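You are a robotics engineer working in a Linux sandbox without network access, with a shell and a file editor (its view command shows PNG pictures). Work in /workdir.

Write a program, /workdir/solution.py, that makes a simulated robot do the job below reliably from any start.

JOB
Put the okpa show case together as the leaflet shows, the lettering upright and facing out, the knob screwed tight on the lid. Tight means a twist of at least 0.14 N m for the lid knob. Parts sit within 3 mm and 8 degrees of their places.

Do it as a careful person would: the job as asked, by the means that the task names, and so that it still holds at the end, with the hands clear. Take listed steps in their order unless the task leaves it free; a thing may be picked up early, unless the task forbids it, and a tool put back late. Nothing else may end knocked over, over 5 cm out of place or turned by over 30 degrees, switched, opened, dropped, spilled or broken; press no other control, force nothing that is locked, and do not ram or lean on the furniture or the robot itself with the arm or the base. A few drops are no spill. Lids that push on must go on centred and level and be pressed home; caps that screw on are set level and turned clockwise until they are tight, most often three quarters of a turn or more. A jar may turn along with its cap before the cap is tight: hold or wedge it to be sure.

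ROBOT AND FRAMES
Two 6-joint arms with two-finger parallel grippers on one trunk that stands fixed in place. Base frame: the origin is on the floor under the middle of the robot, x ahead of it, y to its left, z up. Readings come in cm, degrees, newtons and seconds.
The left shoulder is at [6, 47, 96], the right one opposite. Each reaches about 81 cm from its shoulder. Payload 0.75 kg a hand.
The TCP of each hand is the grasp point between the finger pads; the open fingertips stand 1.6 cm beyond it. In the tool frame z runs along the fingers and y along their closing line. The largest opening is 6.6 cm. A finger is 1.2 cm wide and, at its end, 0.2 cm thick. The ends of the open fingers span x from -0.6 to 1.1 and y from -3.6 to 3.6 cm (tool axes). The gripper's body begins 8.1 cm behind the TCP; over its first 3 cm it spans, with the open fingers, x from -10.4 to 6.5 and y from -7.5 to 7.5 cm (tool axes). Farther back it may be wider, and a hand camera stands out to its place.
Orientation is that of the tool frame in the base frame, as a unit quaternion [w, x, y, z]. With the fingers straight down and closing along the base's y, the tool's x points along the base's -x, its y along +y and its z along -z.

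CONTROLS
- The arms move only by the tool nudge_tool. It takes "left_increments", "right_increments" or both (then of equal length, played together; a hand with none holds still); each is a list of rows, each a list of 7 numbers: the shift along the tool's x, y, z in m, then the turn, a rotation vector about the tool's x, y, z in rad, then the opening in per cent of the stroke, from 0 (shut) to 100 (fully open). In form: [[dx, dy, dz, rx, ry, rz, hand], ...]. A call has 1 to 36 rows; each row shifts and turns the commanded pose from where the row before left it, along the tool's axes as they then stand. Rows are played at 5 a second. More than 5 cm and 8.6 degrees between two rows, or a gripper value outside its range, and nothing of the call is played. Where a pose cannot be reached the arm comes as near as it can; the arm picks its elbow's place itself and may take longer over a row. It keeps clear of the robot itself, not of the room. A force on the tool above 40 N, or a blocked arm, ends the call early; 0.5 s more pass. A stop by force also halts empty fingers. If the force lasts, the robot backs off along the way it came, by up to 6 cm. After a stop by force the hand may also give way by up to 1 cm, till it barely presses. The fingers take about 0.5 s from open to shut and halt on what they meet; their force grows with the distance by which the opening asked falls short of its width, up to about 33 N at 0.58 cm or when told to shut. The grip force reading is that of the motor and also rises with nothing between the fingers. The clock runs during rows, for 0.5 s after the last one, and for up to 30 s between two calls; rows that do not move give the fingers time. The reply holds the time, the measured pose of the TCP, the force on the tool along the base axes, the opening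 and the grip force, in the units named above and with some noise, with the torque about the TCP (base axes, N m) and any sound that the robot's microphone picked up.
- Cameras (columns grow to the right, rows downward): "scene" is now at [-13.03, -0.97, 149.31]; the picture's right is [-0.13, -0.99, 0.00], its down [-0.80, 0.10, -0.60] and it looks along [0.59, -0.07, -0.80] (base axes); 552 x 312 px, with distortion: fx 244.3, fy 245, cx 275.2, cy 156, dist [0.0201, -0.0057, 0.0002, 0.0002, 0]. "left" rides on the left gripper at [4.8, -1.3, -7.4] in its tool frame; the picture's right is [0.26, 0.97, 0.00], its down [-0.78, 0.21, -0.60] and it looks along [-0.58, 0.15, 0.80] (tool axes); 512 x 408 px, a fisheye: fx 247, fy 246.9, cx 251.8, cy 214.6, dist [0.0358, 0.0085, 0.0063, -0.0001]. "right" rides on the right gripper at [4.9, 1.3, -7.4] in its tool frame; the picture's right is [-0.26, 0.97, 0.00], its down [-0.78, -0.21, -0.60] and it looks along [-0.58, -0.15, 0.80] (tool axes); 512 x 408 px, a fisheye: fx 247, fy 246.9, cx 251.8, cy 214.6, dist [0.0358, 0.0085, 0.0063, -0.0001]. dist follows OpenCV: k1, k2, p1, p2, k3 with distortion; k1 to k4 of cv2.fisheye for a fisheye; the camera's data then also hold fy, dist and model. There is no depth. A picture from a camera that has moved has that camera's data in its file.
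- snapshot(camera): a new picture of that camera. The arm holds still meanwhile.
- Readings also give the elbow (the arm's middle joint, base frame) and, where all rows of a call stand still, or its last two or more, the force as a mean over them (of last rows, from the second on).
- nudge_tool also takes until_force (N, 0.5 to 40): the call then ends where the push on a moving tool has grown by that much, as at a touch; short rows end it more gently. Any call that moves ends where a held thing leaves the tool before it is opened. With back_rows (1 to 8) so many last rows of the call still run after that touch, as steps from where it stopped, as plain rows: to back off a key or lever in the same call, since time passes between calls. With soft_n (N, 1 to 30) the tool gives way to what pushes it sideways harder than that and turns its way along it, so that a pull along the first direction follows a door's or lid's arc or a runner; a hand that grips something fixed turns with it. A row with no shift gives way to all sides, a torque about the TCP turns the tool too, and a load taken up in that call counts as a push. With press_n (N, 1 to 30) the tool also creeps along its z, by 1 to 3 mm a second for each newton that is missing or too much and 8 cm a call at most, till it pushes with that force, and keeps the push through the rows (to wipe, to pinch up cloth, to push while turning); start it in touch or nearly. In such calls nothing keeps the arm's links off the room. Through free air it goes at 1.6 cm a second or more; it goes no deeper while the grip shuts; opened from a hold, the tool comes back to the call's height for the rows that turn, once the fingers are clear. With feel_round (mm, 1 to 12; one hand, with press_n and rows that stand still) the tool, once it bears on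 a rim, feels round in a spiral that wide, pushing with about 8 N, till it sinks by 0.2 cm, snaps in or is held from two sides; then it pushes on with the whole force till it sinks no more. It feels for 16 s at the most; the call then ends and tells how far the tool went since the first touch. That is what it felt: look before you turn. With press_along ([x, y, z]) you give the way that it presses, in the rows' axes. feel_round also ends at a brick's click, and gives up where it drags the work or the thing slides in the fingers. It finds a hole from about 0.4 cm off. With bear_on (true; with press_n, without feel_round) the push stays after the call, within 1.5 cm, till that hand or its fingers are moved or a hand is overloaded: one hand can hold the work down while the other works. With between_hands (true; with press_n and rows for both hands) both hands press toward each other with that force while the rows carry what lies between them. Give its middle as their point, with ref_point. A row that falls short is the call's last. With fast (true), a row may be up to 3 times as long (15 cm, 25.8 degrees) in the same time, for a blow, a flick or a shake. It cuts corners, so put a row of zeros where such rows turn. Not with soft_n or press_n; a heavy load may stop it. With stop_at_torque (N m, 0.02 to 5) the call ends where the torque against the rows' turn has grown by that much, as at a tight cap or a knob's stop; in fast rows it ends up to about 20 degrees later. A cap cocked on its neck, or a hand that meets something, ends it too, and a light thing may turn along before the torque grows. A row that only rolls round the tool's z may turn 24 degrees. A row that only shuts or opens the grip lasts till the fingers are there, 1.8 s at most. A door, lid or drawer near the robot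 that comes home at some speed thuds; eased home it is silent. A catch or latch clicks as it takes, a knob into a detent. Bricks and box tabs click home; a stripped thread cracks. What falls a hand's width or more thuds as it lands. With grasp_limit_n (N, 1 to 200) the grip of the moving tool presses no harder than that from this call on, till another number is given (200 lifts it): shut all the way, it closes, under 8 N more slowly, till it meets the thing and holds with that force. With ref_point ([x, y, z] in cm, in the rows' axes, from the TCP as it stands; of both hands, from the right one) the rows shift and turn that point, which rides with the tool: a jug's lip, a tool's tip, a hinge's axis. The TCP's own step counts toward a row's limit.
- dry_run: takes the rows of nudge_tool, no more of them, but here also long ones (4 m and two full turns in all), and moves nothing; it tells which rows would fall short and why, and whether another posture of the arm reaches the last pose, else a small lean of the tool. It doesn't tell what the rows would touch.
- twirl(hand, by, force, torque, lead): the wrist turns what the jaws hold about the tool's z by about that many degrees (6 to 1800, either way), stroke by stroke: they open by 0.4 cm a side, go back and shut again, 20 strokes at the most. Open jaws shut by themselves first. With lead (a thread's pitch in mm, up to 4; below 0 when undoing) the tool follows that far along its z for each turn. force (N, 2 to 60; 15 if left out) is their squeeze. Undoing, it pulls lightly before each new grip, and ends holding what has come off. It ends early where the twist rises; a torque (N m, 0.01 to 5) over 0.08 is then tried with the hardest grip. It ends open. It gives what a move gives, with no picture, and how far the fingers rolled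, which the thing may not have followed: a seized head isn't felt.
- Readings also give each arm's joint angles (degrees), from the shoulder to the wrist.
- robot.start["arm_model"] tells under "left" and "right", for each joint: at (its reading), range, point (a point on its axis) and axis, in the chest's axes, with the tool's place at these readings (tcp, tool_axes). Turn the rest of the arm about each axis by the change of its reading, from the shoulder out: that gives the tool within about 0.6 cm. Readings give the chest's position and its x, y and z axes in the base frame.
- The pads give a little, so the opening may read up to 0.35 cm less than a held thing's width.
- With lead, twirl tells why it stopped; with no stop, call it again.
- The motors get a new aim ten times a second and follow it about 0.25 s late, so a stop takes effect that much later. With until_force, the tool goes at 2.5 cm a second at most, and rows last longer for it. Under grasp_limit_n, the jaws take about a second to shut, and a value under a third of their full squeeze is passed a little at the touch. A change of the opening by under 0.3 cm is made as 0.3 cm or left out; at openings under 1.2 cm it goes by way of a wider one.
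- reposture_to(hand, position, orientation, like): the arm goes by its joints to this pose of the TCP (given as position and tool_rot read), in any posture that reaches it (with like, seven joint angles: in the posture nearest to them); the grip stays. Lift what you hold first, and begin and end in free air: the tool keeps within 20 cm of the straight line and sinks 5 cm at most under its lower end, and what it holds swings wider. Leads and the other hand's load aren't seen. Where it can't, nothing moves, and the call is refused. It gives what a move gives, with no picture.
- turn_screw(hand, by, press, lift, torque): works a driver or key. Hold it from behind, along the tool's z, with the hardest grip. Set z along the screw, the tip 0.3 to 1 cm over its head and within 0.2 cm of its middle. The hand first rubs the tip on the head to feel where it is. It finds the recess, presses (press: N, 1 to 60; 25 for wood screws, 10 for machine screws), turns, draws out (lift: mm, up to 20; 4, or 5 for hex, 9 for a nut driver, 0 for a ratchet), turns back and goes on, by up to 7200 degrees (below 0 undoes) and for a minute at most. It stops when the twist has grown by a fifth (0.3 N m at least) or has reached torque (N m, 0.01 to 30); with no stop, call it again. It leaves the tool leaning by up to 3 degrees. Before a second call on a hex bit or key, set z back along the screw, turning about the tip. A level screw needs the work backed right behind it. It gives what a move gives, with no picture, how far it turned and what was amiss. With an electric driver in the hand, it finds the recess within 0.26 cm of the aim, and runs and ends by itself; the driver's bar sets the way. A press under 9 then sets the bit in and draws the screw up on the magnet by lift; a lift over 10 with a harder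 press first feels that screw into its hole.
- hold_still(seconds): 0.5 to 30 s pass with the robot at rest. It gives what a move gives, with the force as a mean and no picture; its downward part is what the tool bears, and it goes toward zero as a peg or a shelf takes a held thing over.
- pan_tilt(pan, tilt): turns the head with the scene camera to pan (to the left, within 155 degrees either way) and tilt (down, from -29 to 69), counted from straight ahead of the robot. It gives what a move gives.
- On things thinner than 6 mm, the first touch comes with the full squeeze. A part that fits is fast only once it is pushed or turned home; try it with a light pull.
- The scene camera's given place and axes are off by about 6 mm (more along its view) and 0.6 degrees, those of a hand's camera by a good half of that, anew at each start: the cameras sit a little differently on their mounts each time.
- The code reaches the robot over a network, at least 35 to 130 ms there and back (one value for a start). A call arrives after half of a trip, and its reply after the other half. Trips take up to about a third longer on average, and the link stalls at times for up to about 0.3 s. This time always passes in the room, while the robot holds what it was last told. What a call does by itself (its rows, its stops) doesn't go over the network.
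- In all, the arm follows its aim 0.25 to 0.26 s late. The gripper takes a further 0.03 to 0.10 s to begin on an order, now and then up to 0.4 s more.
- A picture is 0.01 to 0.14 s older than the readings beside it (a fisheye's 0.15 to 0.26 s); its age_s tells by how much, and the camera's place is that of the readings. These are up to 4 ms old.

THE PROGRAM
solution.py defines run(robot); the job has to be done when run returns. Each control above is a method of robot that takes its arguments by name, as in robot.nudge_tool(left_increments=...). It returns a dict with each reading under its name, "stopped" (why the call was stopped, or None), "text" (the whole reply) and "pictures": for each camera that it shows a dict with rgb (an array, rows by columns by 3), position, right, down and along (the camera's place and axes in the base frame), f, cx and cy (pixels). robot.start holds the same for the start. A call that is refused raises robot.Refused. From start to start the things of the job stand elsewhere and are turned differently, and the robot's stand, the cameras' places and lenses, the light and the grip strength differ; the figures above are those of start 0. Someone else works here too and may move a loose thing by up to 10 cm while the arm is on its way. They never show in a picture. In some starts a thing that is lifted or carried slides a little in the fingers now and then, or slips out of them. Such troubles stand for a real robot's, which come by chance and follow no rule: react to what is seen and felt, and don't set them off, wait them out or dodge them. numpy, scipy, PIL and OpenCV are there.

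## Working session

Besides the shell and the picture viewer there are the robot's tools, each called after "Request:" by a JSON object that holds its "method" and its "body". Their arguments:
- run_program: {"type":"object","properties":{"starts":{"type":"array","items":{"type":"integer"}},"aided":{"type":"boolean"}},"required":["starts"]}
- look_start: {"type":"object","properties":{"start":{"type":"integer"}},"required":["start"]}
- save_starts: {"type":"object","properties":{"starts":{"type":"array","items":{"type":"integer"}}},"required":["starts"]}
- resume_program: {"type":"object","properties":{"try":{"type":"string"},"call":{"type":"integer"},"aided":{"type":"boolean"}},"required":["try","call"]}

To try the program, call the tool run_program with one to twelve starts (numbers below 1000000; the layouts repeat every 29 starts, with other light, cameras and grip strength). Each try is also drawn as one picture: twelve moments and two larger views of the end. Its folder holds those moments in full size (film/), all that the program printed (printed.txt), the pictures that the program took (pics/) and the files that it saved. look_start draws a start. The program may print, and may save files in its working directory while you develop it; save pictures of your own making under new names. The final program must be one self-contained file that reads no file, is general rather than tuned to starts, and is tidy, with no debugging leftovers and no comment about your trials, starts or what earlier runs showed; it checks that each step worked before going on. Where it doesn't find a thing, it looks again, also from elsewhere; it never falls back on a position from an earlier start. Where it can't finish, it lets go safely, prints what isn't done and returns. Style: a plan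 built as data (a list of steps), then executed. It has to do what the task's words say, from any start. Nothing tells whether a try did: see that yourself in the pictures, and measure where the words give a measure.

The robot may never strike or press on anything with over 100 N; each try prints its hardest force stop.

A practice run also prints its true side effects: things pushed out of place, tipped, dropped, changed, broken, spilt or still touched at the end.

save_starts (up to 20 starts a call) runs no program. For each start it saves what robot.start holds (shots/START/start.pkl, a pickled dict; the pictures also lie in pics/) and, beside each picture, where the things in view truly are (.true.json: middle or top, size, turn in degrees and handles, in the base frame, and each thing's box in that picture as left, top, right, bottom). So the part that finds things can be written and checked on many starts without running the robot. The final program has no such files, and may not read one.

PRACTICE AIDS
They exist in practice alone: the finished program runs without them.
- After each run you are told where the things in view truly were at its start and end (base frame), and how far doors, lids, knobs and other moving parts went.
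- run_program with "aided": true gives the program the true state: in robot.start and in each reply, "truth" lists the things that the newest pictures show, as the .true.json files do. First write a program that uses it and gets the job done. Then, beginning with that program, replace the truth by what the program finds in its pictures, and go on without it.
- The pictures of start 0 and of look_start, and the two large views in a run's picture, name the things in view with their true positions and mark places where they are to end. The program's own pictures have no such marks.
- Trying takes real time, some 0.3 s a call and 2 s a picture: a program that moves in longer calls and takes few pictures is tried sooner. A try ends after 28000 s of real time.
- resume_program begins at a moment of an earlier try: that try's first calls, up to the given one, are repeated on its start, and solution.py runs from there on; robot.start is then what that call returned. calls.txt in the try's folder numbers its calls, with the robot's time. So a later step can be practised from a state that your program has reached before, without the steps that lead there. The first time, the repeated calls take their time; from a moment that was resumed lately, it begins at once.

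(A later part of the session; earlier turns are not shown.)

```bash
cd /workdir && ls && wc -l src/*.py dev/*.py && cat build.sh && cat src/c1_geometry.py src/c2_shapes.py
```

```text
__pycache__
build.sh
dev
pics
runs
shots
solution.py
src
src_v1
start0
   178 src/c1_geometry.py
   172 src/c2_shapes.py
   188 src/c3_vision.py
   192 src/c4_world.py
   121 src/c5_arm.py
   303 src/c6_planning.py
   133 src/c7_finding.py
   344 src/c8_job.py
   384 src/c9_skills.py
    15 dev/a1.py
    22 dev/a10.py
     8 dev/a2.py
    14 dev/a3.py
    29 dev/a4.py
    31 dev/a5.py
    18 dev/a6.py
    26 dev/a7.py
    47 dev/a8.py
    11 dev/a9.py
    26 dev/b1.py
    22 dev/b2.py
    40 dev/b3.py
    17 dev/b4.py
    16 dev/b5.py
    30 dev/b6.py
    11 dev/b7.py
    22 dev/b8.py
    20 dev/c1.py
    15 dev/c2.py
    19 dev/c3.py
    14 dev/c4.py
    10 dev/c5.py
     9 dev/c6.py
    18 dev/c7.py
    10 dev/calls.py
    40 dev/common.py
    11 dev/d1.py
    17 dev/d2.py
    21 dev/d3.py
    39 dev/e1.py
    23 dev/e2.py
    12 dev/e3.py
    17 dev/f1.py
    26 dev/f2.py
     8 dev/f3.py
     7 dev/f4.py
    33 dev/f5.py
    24 dev/g1.py
    26 dev/h1.py
    10 dev/h2.py
    30 dev/h3.py
    29 dev/h4.py
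    12 dev/h5.py
    14 dev/layouts.py
     6 dev/ls.py
    23 dev/lv.py
    16 dev/moved.py
    44 dev/off.py
    28 dev/replay.py
    16 dev/sheet.py
    73 dev/tail.py
    11 dev/tru.py
     7 dev/tw.py
    65 dev/v0.py
    99 dev/v1.py
    30 dev/x1.py
    50 dev/x2.py
    34 dev/x3.py
    67 dev/x_base.py
  3503 total
#!/bin/bash
# build.sh EXPERIMENT : development build
cd /workdir
cat src/c*.py dev/common.py "$@" dev/tail.py > solution.py
python3 -m py_compile solution.py
"""Builds the okpa show case: plinth, posts, panes, top frame, lid and knob.

Lengths are in cm and angles in degrees.  A pose is a 4 x 4 matrix; a small change of a pose is a
6-vector (shift, rotation vector in radians) along its own axes.
"""
import contextlib
import itertools
from collections import Counter
from dataclasses import astuple, dataclass, replace
from functools import cached_property

import cv2
import numpy as np
from scipy.ndimage import gaussian_filter1d, maximum_filter1d
from scipy.optimize import linprog
from scipy.sparse.csgraph import dijkstra
from scipy.spatial import ConvexHull
from scipy.spatial.transform import Rotation

X, Y, Z = np.eye(3)


class Trouble(Exception):
    """A step did not work out."""


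class NoWay(Trouble):
    """An arm has no clear way to its goal."""


# ---------------------------------------------------------------------------------------- geometry

def pose(rotation=np.eye(3), position=(0, 0, 0)):
    out = np.eye(4)
    out[:3, :3], out[:3, 3] = rotation, position
    return out


def shift(x=0.0, y=0.0, z=0.0):
    return pose(position=(x, y, z))


def turn(axis, degrees):
    """Rotation about the axis 'x', 'y' or 'z'; an array of angles gives an array of poses."""
    angle = np.radians(degrees)
    i, j = {'x': (1, 2), 'y': (2, 0), 'z': (0, 1)}[axis]
    out = np.tile(np.eye(4), np.shape(angle) + (1, 1))
    out[..., i, i] = out[..., j, j] = np.cos(angle)
    out[..., j, i], out[..., i, j] = np.sin(angle), -np.sin(angle)
    return out


def inv(m):
    return pose(m[:3, :3].T, -m[:3, :3].T @ m[:3, 3])


def apply(m, points):
    return np.asarray(points, float) @ np.swapaxes(m[..., :3, :3], -1, -2) + (m[:3, 3] if m.ndim == 2 else m[:, None, :3, 3])


def exp(change):
    return pose(Rotation.from_rotvec(change[3:]).as_matrix(), change[:3])


def log(m):
    return np.r_[m[:3, 3], Rotation.from_matrix(m[:3, :3]).as_rotvec()]


def adjoint(m):
    r = m[:3, :3]
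    return np.block([[r, np.cross(m[:3, 3], r.T).T], [np.zeros((3, 3)), r]])


def unit(v):
    return v / (np.linalg.norm(v, axis=-1, keepdims=True) + 1e-12)


def dot(a, b):
    return (a * b).sum(-1)


def ramp(values, low, high):
    return np.clip((values - low) / (high - low), 0, 1)


def spread(*values):
    """Covariance from the standard deviations of three shifts (cm) and three turns (degrees)."""
    return np.diag(np.r_[values[:3], np.radians(values[3:])] ** 2)


def seen_from(frame, covariance):
    """A covariance along the axes of this frame, restated along those of the frame in which it is given."""
    return adjoint(frame) @ covariance @ adjoint(frame).T


def apart(a, b):
    """Distance and angle between two poses."""
    change = log(inv(a) @ b)
    return np.linalg.norm(change[:3]), np.degrees(np.linalg.norm(change[3:]))


def between(a, b, step=1.0, angle=3.0):
    """Poses on the straight way from a (left out) to b."""
    distance, degrees = apart(a, b)
    count = int(max(1, np.ceil(distance / step), np.ceil(degrees / angle)))
    return [a @ exp(log(inv(a) @ b) * (i + 1) / count) for i in range(count)]


def heading(m):
    return np.degrees(np.arctan2(m[1, 0], m[0, 0]))


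def wrap(degrees, period=360.0):
    return (degrees + period / 2) % period - period / 2


def flat(x, y, z, yaw):
    return shift(x, y, z) @ turn('z', yaw)


def pointing(azimuth, tilt, roll=0.0):
    """Tool orientation: fingers down, then tilted toward the azimuth, the camera on the low side."""
    return turn('z', azimuth) @ turn('y', 180 - tilt) @ turn('z', roll)


# -------------------------------------------------------------------------------------- kinematics

JOINT_RANGE = np.array([[-175, -104, 2, -175, -105, -175], [175, 70, 178, 175, 126, 175]], float)
UPPER_ARM, FOREARM, WRIST_TO_TCP = np.array([6.0, 0.0, 30.0]), 30.0, 20.0
REACH = 58.7


def shoulder(side):
    return np.array([6.0, 47.0 * side, 96.0])


def links(q, side):
    """Frames after each joint, then the tool's; q may be an array of postures."""
    q = np.moveaxis(np.asarray(q, float), -1, 0)
    steps = [shift(*shoulder(side)) @ turn('z', -side * q[0]), turn('y', q[1]),
             shift(*UPPER_ARM) @ turn('y', q[2] - 90), shift(FOREARM) @ turn('x', -side * q[3]),
             turn('y', q[4]), turn('x', -side * q[5]), shift(WRIST_TO_TCP) @ turn('y', 90)]
    return list(itertools.accumulate(steps, np.matmul))


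def forward(q, side):
    return links(q, side)[-1]


def screws(q, side):
    """Twist of the tool in the base frame for each radian of each joint."""
    axes = (-side * Z, Y, Y, -side * X, Y, -side * X)
    return np.array([adjoint(link)[:, 3:] @ axis for link, axis in zip(links(q, side), axes)]).T


def stretch(tool, side):
    """Distance from the shoulder to the wrist."""
    return np.linalg.norm(tool[:3, 3] - WRIST_TO_TCP * tool[:3, 2] - shoulder(side))


def inverse(tool, side):
    """Joint angles for a tool pose, elbow up and wrist bent the usual way."""
    wrist = tool[:3, 3] - WRIST_TO_TCP * tool[:3, 2] - shoulder(side)
    upper, span = np.linalg.norm(UPPER_ARM), np.linalg.norm(wrist)
    crank = np.degrees(np.arctan2(UPPER_ARM[0], UPPER_ARM[2]))

    def corner(a, b, opposite):
        return np.degrees(np.arccos(np.clip((a * a + b * b - opposite ** 2) / (2 * a * b), -1, 1)))

    waist = np.degrees(np.arctan2(wrist[1], wrist[0]))
    lift = np.degrees(np.arccos(wrist[2] / span)) - corner(upper, span, FOREARM) - crank
    elbow = 180 - corner(upper, FOREARM, span) + crank
    r = inv(turn('z', waist) @ turn('y', lift + elbow - 90)) @ tool @ turn('y', -90)
    first, bend, last = np.degrees([np.arctan2(r[1, 0], -r[2, 0]), np.arccos(np.clip(r[0, 0], -1, 1)),
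                                    np.arctan2(r[0, 1], r[0, 2])])
    return np.array([-side * waist, lift, elbow, -side * first, bend, -side * last])


# ------------------------------------------------------------------------------------------ shapes

@dataclass
class Edge:
    """An edge between two faces, and how its inner side looks as an outline and with both faces in view."""
    start: np.ndarray
    end: np.ndarray
    normal: np.ndarray
    other: np.ndarray
    outline: str
    crease: str = 'crease'

    def moved(self, by):
        return Edge(*apply(by, [self.start, self.end]), *[by[:3, :3] @ n for n in (self.normal, self.other)], self.outline, self.crease)


@dataclass
class Shape:
    """Edges for the cameras, boxes (low and high corner) for collisions, and boxes that block the view.

    The shape counts as seen where this share of the points on its edges is found, and at least so many.
    """
    edges: list
    boxes: list
    screens: list | None = None
    share: float = 0.45
    least: int = 20

    def __post_init__(self):
        self.screens = self.boxes if self.screens is None else self.screens

    @cached_property
    def columns(self):
        return [np.array(column) for column in zip(*map(astuple, self.edges))]

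    def points(self, spacing=1.5):
        return np.vstack([box_points(low, high, spacing) for low, high in self.boxes])


def box_points(low, high, spacing):
    axes = [np.linspace(a, b, int(np.ceil((b - a) / spacing)) + 1) for a, b in zip(low, high)]
    grid = np.stack(np.meshgrid(*axes), -1).reshape(-1, 3)
    return grid[(np.isclose(grid, low) | np.isclose(grid, high)).any(1)]


def oblong(half_x, half_y, x=0.0, y=0.0):
    return [(x + half_x, y + half_y), (x - half_x, y + half_y), (x - half_x, y - half_y), (x + half_x, y - half_y)]


def block(half_x, half_y, bottom, top, x=0.0, y=0.0):
    return np.array([x - half_x, y - half_y, bottom]), np.array([x + half_x, y + half_y, top])


def prism(outline, bottom, top, cue, which='top bottom sides'):
    """Edges of an upright prism; a clockwise outline gives those of a hole."""
    outline = np.array(outline, float)
    normals = [unit(np.array([dy, -dx, 0])) for dx, dy in np.roll(outline, -1, 0) - outline]
    edges = []
    for i, (a, b) in enumerate(zip(outline, np.roll(outline, -1, 0))):
        if 'top' in which:
            edges.append(Edge(np.r_[a, top], np.r_[b, top], Z, normals[i], cue))
        if 'bottom' in which:
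            edges.append(Edge(np.r_[a, bottom], np.r_[b, bottom], -Z, normals[i], cue))
        if 'sides' in which and np.cross(normals[i - 1], normals[i])[2] > 0:
            edges.append(Edge(np.r_[a, bottom], np.r_[a, top], normals[i - 1], normals[i], cue))
    return edges


def mark(outline, height, cue):
    return [Edge(e.start, e.end, Z, Z, cue, cue) for e in prism(outline, height, height, cue, 'top')]


def lathe(profile, cue, count=12):
    """Edges of a turned body, from its radius at each height; only its outline is looked for."""
    rings = np.array([np.c_[circle(radius, count), np.full(count, height)] for radius, height in profile])
    faces = unit(np.cross(np.roll(rings[:-1], -1, 1) - rings[:-1], rings[1:] - rings[:-1]))
    faces = np.concatenate([np.tile(-Z, (1, count, 1)), faces, np.tile(Z, (1, count, 1))])
    return ([Edge(ring[i - 1], ring[i], faces[k, i - 1], faces[k + 1, i - 1], cue, '') for k, ring in enumerate(rings) for i in range(count)]
            + [Edge(rings[k, i], rings[k + 1, i], faces[k + 1, i - 1], faces[k + 1, i], cue, '')
               for k in range(len(rings) - 1) for i in range(count)])


def circle(radius, count):
    angles = 2 * np.pi * np.arange(count) / count
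    return np.c_[np.cos(angles), np.sin(angles)] * radius


CORNERS = ((1, 1), (-1, 1), (-1, -1), (1, -1))
CASE_HALF, SOCKET_AT = (13.0, 9.5), np.array([11.5, 8.0])
PLINTH_TOP, SOCKET_DEPTH, SOCKET_HALF = 2.6, 2.0, 1.05
POST_HALF, POST_LENGTH, GROOVE_HALF, GROOVE_DEPTH, BEVEL = 1.0, 15.5, 0.2, 0.5, (0.15, 0.3)
PANE_HEIGHT, PANE_HALF, LONG_PANE, SHORT_PANE = 12.6, 0.15, 10.9, 7.4
FRAME_HEIGHT, FRAME_INNER, FRAME_SOCKET = 1.8, (10.0, 6.5), 0.8
LID_HALF, LID_PLATE, LID_PLUG, BOSS_RADIUS, BOSS_TOP, STUD_TOP = (11.18, 7.68), (0.7, 1.3), (9.9, 6.4), 1.3, 2.7, 3.8
KNOB_RADIUS, KNOB_HEIGHT, STUD_RADIUS, THREAD_START = 1.65, 2.4, 0.29, 3.1
BOARD_HALF, BOARD_TOP, RACK_TOP = (16.0, 14.0), 0.9, 2.7
POST_RACK = [block(2.3, 11.5, BOARD_TOP, RACK_TOP, 12.55, 1.5)]
POST_STANDS = [flat(12.55, y, BOARD_TOP, yaw) for y, yaw in ((-7.5, 0), (-1.5, 180), (4.5, -90), (10.5, 90))]
PANE_RACK = [block(7.15, 0.8, BOARD_TOP, 3.0, 9.15, y) for y in (5, -5)]
PANE_STANDS = [flat(x, 0, BOARD_TOP, -90) for x in (3.6, 7.3, 11.0, 14.7)]
LEAFLET, LEAFLET_LEAN = (42.0, 31.0), 38.0


def plinth_shape():
    edges = prism(oblong(*CASE_HALF), 0, PLINTH_TOP, 'blue') + mark(oblong(10, 6.5), PLINTH_TOP + 0.08, '-blue')
    for corner in CORNERS:
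        edges += mark(oblong(SOCKET_HALF, SOCKET_HALF, *SOCKET_AT * corner), PLINTH_TOP, '-light')
    return Shape(edges, [block(*CASE_HALF, 0, PLINTH_TOP)])


def post_shape():
    """The grooves face +x and +y; the ends are bevelled and the grooves flare there."""
    (inset, rise), a, g, d = BEVEL, POST_HALF, GROOVE_HALF, POST_HALF - GROOVE_DEPTH

    def outline(a, g):
        return [(-a, -a), (a, -a), (a, -g), (d, -g), (d, g), (a, g), (a, a), (g, a), (g, d), (-g, d), (-g, a), (-a, a)]

    edges = prism(outline(a, g), rise, POST_LENGTH - rise, 'any', 'sides')
    for end, up, which in ((0, -1, 'bottom'), (POST_LENGTH, 1, 'top')):
        level = end - up * rise
        for outer, inner in zip(prism(outline(a, g), level, level, 'any', which), prism(outline(a - inset, g + inset), end, end, 'any', which)):
            if outer.start @ outer.other > d + 0.1:
                bevel = unit(outer.other * rise + inner.normal * inset)
                edges += [Edge(inner.start, inner.end, inner.normal, bevel, 'any'), Edge(outer.start, outer.end, outer.other, bevel, 'any')]
    cores = [((-a, -a), (d, d)), ((d, -a), (a, -g)), ((-a, d), (-g, a)), ((g, g), (a, a))]
    return Shape(edges, [block(a, a, 0, POST_LENGTH)], [(np.r_[low, rise], np.r_[high, POST_LENGTH - rise]) for low, high in cores])


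def pane_shape(half_length):
    edges = [replace(edge, crease='') for edge in prism(oblong(half_length, PANE_HALF), 0, PANE_HEIGHT, 'glass')]
    return Shape(edges, [block(half_length, PANE_HALF, 0, PANE_HEIGHT)], [], 0.25, 10)


def frame_shape():
    (a, b), (c, d) = CASE_HALF, FRAME_INNER
    edges = prism(oblong(a, b), 0, FRAME_HEIGHT, 'blue') + prism(oblong(c, d)[::-1], 0, FRAME_HEIGHT, 'blue')
    return Shape(edges, [block((a - c) / 2, b, 0, FRAME_HEIGHT, x=s * (a + c) / 2) for s in (1, -1)]
                 + [block(a, (b - d) / 2, 0, FRAME_HEIGHT, y=s * (b + d) / 2) for s in (1, -1)])


def lid_shape():
    edges = prism(oblong(*LID_HALF), *LID_PLATE, 'light') + lathe([(BOSS_RADIUS, LID_PLATE[1]), (BOSS_RADIUS, BOSS_TOP)], 'any')
    return Shape(edges + lathe([(STUD_RADIUS, BOSS_TOP), (STUD_RADIUS, STUD_TOP)], 'any', 6),
                 [block(*LID_HALF, *LID_PLATE), block(*LID_PLUG, 0, LID_PLATE[0]), block(0.85, 0.85, LID_PLATE[1], BOSS_TOP)])


def knob_shape():
    profile = [(KNOB_RADIUS - 0.02, 0), (KNOB_RADIUS, KNOB_HEIGHT - 0.24), (KNOB_RADIUS - 0.2, KNOB_HEIGHT)]
    return Shape(lathe(profile, 'red'), [block(1.3, 1.3, 0, KNOB_HEIGHT)], [block(1, 1, 0, KNOB_HEIGHT)], least=10)


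def board_shape(rack):
    return Shape(prism(oblong(*BOARD_HALF), 0, BOARD_TOP, 'wood'), [block(*BOARD_HALF, 0, BOARD_TOP), *rack])


def leaflet_shape():
    """It leans back from its foot; the boxes are steps behind its face."""
    run, rise = LEAFLET[1] / 12 * np.array([np.sin(np.radians(LEAFLET_LEAN)), np.cos(np.radians(LEAFLET_LEAN))])
    return Shape([], [block(run, LEAFLET[0] / 2, 0, (i + 1) * rise, (i + 1.5) * run) for i in range(12)], [])


def finger_corners(opening, side):
    """Corners of the hull of one finger, in the tool frame."""
    sections = [(1.56, (-0.13, 0.83), (0.0, 0.23)), (-4.5, (-2.3, 2.7), (0.4, 2.9)), (-8.1, (-2.6, 2.7), (0.4, 3.6))]
    return np.array([(x, side * (y + opening / 2), z) for z, xs, ys in sections for x in xs for y in ys])


CAMERA_BOX = block(2.0, 2.6, -11.0, -6.6, x=4.8)
BODY_BOXES = [block(2.8, 7.5, -11.0, -8.1), block(3.9, 2.6, -15.2, -9.8, x=-6.7), block(4.0, 4.0, -22.0, -11.0)]
GRIPPER_BOXES = [CAMERA_BOX, *BODY_BOXES]
```

```bash
cd /workdir && cat src/c3_vision.py src/c4_world.py
```

```text
# ------------------------------------------------------------------------------------------ vision

class Picture:
    def __init__(self, data):
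        self.rgb = np.asarray(data['rgb'], np.float32)
        self.focal, self.centre = np.array([data['f'], data.get('fy', data['f'])]), np.array([data['cx'], data['cy']])
        self.dist, self.fisheye = np.r_[data.get('dist', []), np.zeros(5)], data.get('model') == 'fisheye'
        axes = np.array([data['right'], data['down'], data['along']]).T
        self.given = pose(Rotation.from_matrix(axes).as_matrix(), data['position'])

    def project(self, points):
        """Pixels of points given in the camera's frame."""
        k, xy = self.dist, points[..., :2]
        if self.fisheye:
            radius = np.linalg.norm(xy, axis=-1, keepdims=True) + 1e-9
            t = np.minimum(np.arctan2(radius, points[..., 2:]), 1.6)
            return xy / radius * t * (1 + k[0] * t ** 2 + k[1] * t ** 4 + k[2] * t ** 6 + k[3] * t ** 8) * self.focal + self.centre
        xy = xy / np.maximum(points[..., 2:], 1e-3)
        r2 = np.minimum((xy ** 2).sum(-1, keepdims=True), 3)
        return xy * (1 + k[0] * r2 + k[1] * r2 ** 2) * self.focal + self.centre

    def contains(self, pixels, border=5):
        inside = ((pixels > border) & (pixels < np.array(self.rgb.shape[1::-1]) - 1 - border)).all(-1)
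        return inside & (np.linalg.norm(pixels - self.centre, axis=-1) < 277 - border) if self.fisheye else inside

    def colours(self, pixels):
        pixels = pixels.astype(np.float32)
        return np.maximum(cv2.remap(self.rgb, pixels[..., 0], pixels[..., 1], cv2.INTER_CUBIC, borderMode=cv2.BORDER_REPLICATE), 0)


def cues(rgb):
    red, green, blue = np.moveaxis(rgb, -1, 0)
    total = red + green + blue + 30
    return {'blue': (blue - red) / total * 4, 'wood': (red - blue) / total * 7, 'red': (red - green) / total * 3,
            'light': np.log(total) * 2.5}


def glass_edges(colour):
    """How much each step along lines of colours is like that onto a clear, faintly green pane: strength and likeness."""
    light, green = colour.mean(-1), colour[..., 1] - colour[..., 0]
    steps = 6.5 * gaussian_filter1d(np.stack([light / 5, green]), 2.4, axis=2, order=1)
    light = gaussian_filter1d(light, 2.4, axis=1)
    due = np.stack([(105 - light) * 0.3 / 5, 0.08 * light + 1])
    size = np.linalg.norm(due, axis=0)
    strength = (steps * due).sum(0) / size ** 2
    stray = np.linalg.norm(steps - np.clip(strength, 0, 1.9) * due, axis=0) / size
    return strength, np.clip(1.5 * strength - 0.3, 0, 0.9) / (1 + maximum_filter1d(stray, 7, axis=1) ** 4)


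def box_planes(low, high):
    return np.r_[np.c_[np.eye(3), -high], np.c_[-np.eye(3), low]]


def hidden(points, eye, solids):
    """Which points lie behind one of the convex solids (planes with outward normals)."""
    out = np.zeros(len(points), bool)
    for planes in solids:
        near, far = points @ planes[:, :3].T + planes[:, 3] + 0.03, planes[:, :3] @ eye + planes[:, 3] + 0.03
        crossing = near / np.where(near == far, 1e-9, near - far)
        enter, leave = np.where(near > far, crossing, 0).max(1), np.where(near <= far, crossing, 1).min(1)
        out |= np.maximum(enter, 0) < np.minimum(leave, 1)
    return out


@dataclass
class Probes:
    """Points on the visible edges of a shape, with the edge's direction and its inner side."""
    point: np.ndarray
    along: np.ndarray
    inward: np.ndarray
    cue: np.ndarray
    edge: np.ndarray


def probes(shape, camera, picture, solids, spacing=4.0):
    """The camera's pose and the solids are given in the shape's frame."""
    start, end, normal, other, outline, crease = shape.columns
    eye, to_camera, along = camera[:3, 3], inv(camera), unit(end - start)
    sight = unit(np.cross(along, np.cross(eye - start, along)))
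    (averted, facing), drawn = np.sort([dot(sight, normal), dot(sight, other)], 0), dot(normal, other) > 0.999
    cue, inward = np.where(averted > 0, crease, outline), np.where(drawn[:, None], np.cross(normal, along), -normal - other)
    edgewise = (cue == 'glass') & (np.abs(unit(eye - (start + end) / 2)[:, 1]) < 0.3)
    pixels = picture.project(apply(to_camera, np.linspace(start, end, 40, axis=1)))
    lengths = np.cumsum(np.linalg.norm(np.diff(pixels, axis=1, prepend=pixels[:, :1]), axis=2), 1)
    margin = np.where(crease == '', 1, 3)
    span = lengths[:, -1] - 2 * margin
    counts = np.minimum(span // spacing + 1, 40).astype(int) * ((facing > 0.1 * drawn) & (cue != '') & ~edgewise & (span > 0))
    edge = np.repeat(np.arange(len(counts)), counts)
    places = [np.interp(margin[i] + span[i] * (np.arange(n) + 0.5) / n, lengths[i], np.linspace(0, 1, 40)) for i, n in enumerate(counts) if n]
    point = start[edge] + np.concatenate([[], *places])[:, None] * (end - start)[edge]
    seen = picture.contains(picture.project(apply(to_camera, point))) & ~hidden(point, eye, solids)
    return Probes(point[seen], *[column[edge[seen]] for column in (along, inward, cue)], edge[seen]) if seen.sum() >= shape.least else None


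def scan(picture, camera, probe, width):
    """Looks across each probe: pixel, normal, offsets, gradient in linear light, and likeness to the edge."""
    to_camera = inv(camera)
    pixel, ahead, inside = (picture.project(apply(to_camera, probe.point + 0.01 * d)) for d in (0, probe.along, probe.inward))
    tangent = unit(ahead - pixel)
    normal = tangent[:, ::-1] * [1, -1]
    normal *= np.where(((inside - pixel) * normal).sum(1) < 0, -1, 1)[:, None]
    offsets = np.arange(-width - 4, width + 4.1, 0.5)
    line = pixel[:, None] + normal[:, None] * offsets[:, None]
    colour = np.mean([picture.colours(line + tangent[:, None] * k) for k in range(-2, 3)], 0)
    contrast, gradient = (np.linalg.norm(gaussian_filter1d(c, 1.2, axis=1, order=1), axis=2) for c in (colour, colour ** 2))
    likeness = contrast / (contrast + 2.5) * picture.contains(line, 1)
    maps = cues(colour)
    for cue in set(probe.cue) - {'any'}:
        rows = probe.cue == cue
        if cue == 'crease':
            likeness[rows] *= 0.5
        elif cue == 'glass':
            wide = np.mean([picture.colours(line[rows] + tangent[rows, None] * k) for k in range(-4, 5)], 0)
            gradient[rows], likeness[rows] = glass_edges(wide)
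            likeness[rows] *= picture.contains(line[rows], 1)
        else:
            level = maps[cue.strip('-')][rows] * (-1 if cue[0] == '-' else 1)
            likeness[rows] *= np.clip(2 * (np.roll(level, -5, 1) - np.roll(level, 5, 1)) - 0.2, 0, 1)
    return pixel, normal, offsets[8:-8], gradient[:, 8:-8], likeness[:, 8:-8]


def nearest_edges(offsets, gradient, likeness):
    """For each probe the offset of the best edge near it, to a fraction of a pixel, and its likeness."""
    rows = np.arange(len(gradient))
    likeness = likeness * (gradient >= np.roll(gradient, 1, 1)) * (gradient >= np.roll(gradient, -1, 1))
    likeness[:, [0, -1]] = 0
    at = np.clip((likeness * np.exp(-0.5 * (offsets / 1.5) ** 2)).argmax(1), 1, len(offsets) - 2)
    before, top, after = (gradient[rows, at + k] for k in (-1, 0, 1))
    return offsets[at] + np.clip(0.25 * (before - after) / np.minimum(before - 2 * top + after, -1e-6), -0.5, 0.5), likeness[rows, at]


@dataclass
class Match:
    """Camera pose in a shape's frame as its edges give it, with the information and the share of edges found."""
    camera: np.ndarray
    information: np.ndarray
    slope: np.ndarray
    share: float
    good: bool
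    evidence: float
    probe: Probes  # DEV
    found: np.ndarray  # DEV


def match(picture, shape, guess, covariance, solids):
    """Fits a shape to a picture: a random search within the covariance, then robust least squares."""
    random, prior, change = np.random.default_rng(0), np.linalg.inv(covariance), np.zeros(6)
    width = None
    for finishing in range(8):
        camera = guess @ exp(change)
        probe = probes(shape, camera, picture, solids)
        if probe is None:
            return None
        base = picture.project(apply(inv(camera), probe.point))
        motion = np.stack([picture.project(apply(inv(guess @ exp(change + 1e-4 * d)), probe.point)) - base for d in np.eye(6)], -1) / 1e-4
        if width is None:
            doubt = np.percentile(np.sqrt(np.einsum('nij,jk,nik->n', motion, covariance, motion)), 75)
            width, scope = float(np.clip(np.ceil(2.5 * doubt), 4, 32)), 1.0
        pixel, normal, offsets, gradient, likeness = scan(picture, camera, probe, width)
        jacobian, rows = np.einsum('ni,nij->nj', normal, motion), np.arange(len(pixel))
        weight = np.minimum(1, 5 / np.bincount(probe.edge)[probe.edge])
        if width >= 4:
            mean, scatter = np.zeros(6), covariance * scope ** 2 * 1.5
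            for blur in width / np.array([5, 7, 10, 14, 20]):
                score = gaussian_filter1d(maximum_filter1d(likeness ** 2, 2 * int(blur) + 1, axis=1), 2 * blur, axis=1, mode='constant')
                trials = random.multivariate_normal(mean, scatter, 1200, method='eigh', check_valid='ignore')
                columns = np.clip(np.rint(2 * (trials @ jacobian.T + width)).astype(int), 0, len(offsets) - 1)
                total = score[rows, columns] @ np.sqrt(weight) - 0.25 * np.einsum('ni,ij,nj->n', trials + change, prior, trials + change)
                best = trials[np.argsort(-total)[:50]]
                mean, scatter = best.mean(0), np.cov(best.T) * 1.5
            change, width, scope = change + mean, (np.ceil(width * 0.45) if width > 9 else 3.0), scope * 0.45
            continue
        (offset, quality), step = nearest_edges(offsets, gradient, likeness), np.zeros(6)
        for _ in range(8):
            trust = weight * quality ** 2 * (quality > 0.12) / (1 + ((offset - jacobian @ step) / (0.3 * width)) ** 2) ** 2 / 0.35 ** 2
            information = jacobian.T @ (jacobian * trust[:, None])
            step = np.linalg.solve(information + prior, jacobian.T @ (trust * offset) - prior @ change)
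        change, width = change + step, width - 0.5
        if width < 2:
            break
    residual = offset - jacobian @ step
    found = (quality > 0.2) & (np.abs(residual) < 1)
    good = found.mean() >= shape.share and found.sum() >= shape.least
    return Match(guess @ exp(change), information, jacobian.T @ (trust * residual), found.mean(), good, weight @ (found - shape.share)
                 , probe, found  # DEV
                 )


# ----------------------------------------------------------------------------- estimate of the room

class Thing:
    """A frame that rides on its parent, with six entries in the world's covariance."""
    stray = spread(0.3, 0.3, 0, 0, 0, 1)

    def __init__(self, world, name, parent, local, covariance, shape=None):
        self.world, self.name, self.parent, self.local, self.shape = world, name, parent, local, shape
        self.at, self.lost = world.enrol(self, covariance), False

    @property
    def present(self):
        return not self.lost and (self.parent is None or self.parent.present)

    @property
    def pose(self):
        return self.local if self.parent is None else self.parent.pose @ self.local

    def jacobian(self):
        out = np.zeros((6, len(self.world.covariance))) if self.parent is None else self.parent.jacobian()
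        out[:, self.at] += adjoint(self.pose)
        return out

    def correct(self, change):
        self.local = self.local @ exp(change)

    def solids(self):
        return [box_planes(*box) @ inv(self.pose) for box in self.shape.screens] if self.shape and self.present else []

    def guesses(self, share):
        """Other places on its parent to try when only this share of its edges is found where it should be."""
        return []


class Hand:
    """The true tool frame: the read joint angles plus lasting offsets and backlash."""
    OFFSET, PLAY, PLAY_TRAVEL = 2.0, np.array([0.17, 0.08, 0.08, 0.15, 0.12, 0.2]), np.array([0.5, 10, 10, 1, 3, 0.5])
    stray = np.diag(np.radians(np.r_[np.zeros(6), 2.5 * PLAY]) ** 2)
    present = True

    def __init__(self, world, name, readings):
        self.world, self.name, self.side, self.shape = world, name, 1 if name == 'left' else -1, None
        self.base = Thing(world, name + ' base', None, shift(*shoulder(self.side)), spread(0.15, 0.15, 0.15, 0.15, 0.15, 0.15))
        self.at, self.joints = world.enrol(self, np.zeros((12, 12))), None
        self.forget()
        self.take(readings)

    def forget(self):
        self.errors = np.zeros(12)
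        self.world.reset(self, np.diag(np.radians(np.r_[[self.OFFSET] * 6, self.PLAY]) ** 2))

    def take(self, readings):
        w, *xyz = readings[self.name + '_tool_rot']
        self.read = pose(Rotation.from_quat([*xyz, w]).as_matrix(), readings[self.name + '_position'])
        self.opening, self.force = readings[self.name + '_opening'], np.array(readings[self.name + '_contact_force'])
        joints = np.delete(np.array(readings[self.name + '_joint angles'], float), 2)
        if self.joints is not None:
            self.slacken(np.maximum(np.abs(joints - self.joints) - 0.11, 0))
        self.joints = joints

    def slacken(self, travel):
        """Joints that have moved forget their backlash, and their offsets drift a little."""
        keep, covariance = np.r_[np.ones(6), np.exp(-travel / self.PLAY_TRAVEL)], self.world.covariance
        self.errors *= keep
        covariance[self.at] *= keep[:, None]
        covariance[:, self.at] *= keep
        covariance[self.at, self.at] += np.diag(np.radians(1) ** 2 * np.r_[0.015 ** 2 * travel, self.PLAY ** 2 * (1 - keep[6:] ** 2)])

    @property
    def offsets(self):
        return self.errors[:6] + self.errors[6:]

    @property
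    def mount(self):
        return self.base.pose @ shift(*-shoulder(self.side))

    @property
    def pose(self):
        return self.mount @ forward(self.joints + self.offsets, self.side) @ inv(forward(self.joints, self.side)) @ self.read

    def posture(self, tool):
        """Joint readings at which the tool truly has this pose."""
        return inverse(inv(self.mount) @ tool, self.side) - self.offsets

    def jacobian(self):
        out = self.base.jacobian()
        out[:, self.at] = np.tile(screws(self.joints + self.offsets, self.side), 2)
        return out

    def correct(self, change):
        self.errors = self.errors + np.degrees(change)

    def solids(self):
        back, forearm = inv(self.pose), inv(links(self.joints + self.offsets, self.side)[2])
        hulls = [ConvexHull(finger_corners(self.opening, side)).equations - [0, 0, 0, 0.1] for side in (1, -1)]
        hulls += [box_planes(*box) for box in BODY_BOXES]
        return [planes @ back for planes in hulls] + [box_planes(*block(17, 3.5, -3.5, 3.5, x=15)) @ forearm]


CONVINCING = 0.88


class World:
    """One Kalman filter over the arms' errors, the cameras' mounts and the poses of all things."""

    def __init__(self):
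        self.members, self.covariance = [], np.zeros((0, 0))

    def enrol(self, member, covariance):
        at = slice(len(self.covariance), len(self.covariance) + len(covariance))
        self.covariance = np.pad(self.covariance, (0, len(covariance)))
        self.covariance[at, at] = covariance
        self.members.append(member)
        return at

    def relation(self, frame, base):
        """Pose of a frame in another, and how it changes with the state."""
        return inv(base.pose) @ frame.pose, adjoint(inv(frame.pose)) @ (frame.jacobian() - base.jacobian())

    def doubt(self, frame, base, slack=0.0):
        jacobian = self.relation(frame, base)[1]
        return jacobian @ (self.covariance + slack) @ jacobian.T + spread(*[0.003] * 6)

    def slack(self, *members):
        """A covariance for what these members may have strayed unnoticed."""
        out = np.zeros_like(self.covariance)
        for member in filter(None, members):
            out[member.at, member.at] = member.stray
        return out

    def fuse(self, frame, base, measured, information, slope=np.zeros(6)):
        """Takes in a measured pose of a frame in another."""
        total = np.zeros(len(self.covariance))
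        for _ in range(3):
            now, jacobian = self.relation(frame, base)
            gain = self.covariance @ jacobian.T @ np.linalg.inv(np.eye(6) + information @ jacobian @ self.covariance @ jacobian.T)
            change = gain @ (slope + information @ (jacobian @ total - log(inv(measured) @ now))) - total
            for member in self.members:
                member.correct(change[member.at])
            total += change
        self.covariance -= gain @ information @ jacobian @ self.covariance
        self.covariance = (self.covariance + self.covariance.T) / 2

    def attach(self, thing, parent):
        """From now on the thing rides on this parent, where it is."""
        local, jacobian = self.relation(thing, parent)
        mapping = np.eye(len(self.covariance))
        mapping[thing.at] = jacobian
        self.covariance = mapping @ self.covariance @ mapping.T
        thing.parent, thing.local = parent, local

    def reset(self, member, covariance):
        self.covariance[member.at] = self.covariance[:, member.at] = 0
        self.covariance[member.at, member.at] = covariance

    def put(self, thing, parent, local, covariance):
        """Forgets where the thing was and starts from this guess."""
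        self.reset(thing, covariance)
        thing.parent, thing.local, thing.lost = parent, local, False

    def loosen(self, thing, covariance):
        self.covariance[thing.at, thing.at] += covariance

    def measure(self, picture, camera, thing, local, slack=0.0):
        """Matches the thing's edges in a picture, supposing it to be near this place on its parent."""
        at = thing.parent.pose @ local
        solids = [planes @ at for member in self.members if member is not thing for planes in member.solids()]
        solids += [box_planes(*box) for box in thing.shape.screens]
        return match(picture, thing.shape, inv(at) @ camera.pose, self.doubt(camera, thing, slack), solids)

    def observe(self, picture, camera, thing):
        """Refines the estimate with the thing's edges; where they fit badly, it looks wider and at other places."""
        best = self.measure(picture, camera, thing, thing.local)
        if best is not None:
            slack, bar, jump = self.slack(thing, camera.parent), best.evidence, None
            for local, penalty in [(thing.local, 3)] * int(best.share < CONVINCING) + [(guess, 6) for guess in thing.guesses(best.share)]:
                other = self.measure(picture, camera, thing, local, slack)
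                if other is not None and other.good and other.share > thing.shape.share + 0.15 and other.evidence - penalty > bar:
                    best, bar, jump = other, other.evidence - penalty, local
            if jump is not None:
                self.jumped(camera, thing, jump, best)  # DEV
                thing.local, self.covariance = jump, self.covariance + slack
        if best is not None and best.good:
            self.fuse(camera, thing, best.camera, best.information, best.slope)
        self.seen(picture, camera, thing, best)  # DEV
        return best is not None and best.good

    def in_view(self, picture, camera, thing):
        """How many points on the thing's edges this picture should show."""
        solids = [planes @ thing.pose for member in self.members for planes in member.solids()]
        probe = probes(thing.shape, inv(thing.pose) @ camera.pose, picture, solids)
        return 0 if probe is None else len(probe.point)
```

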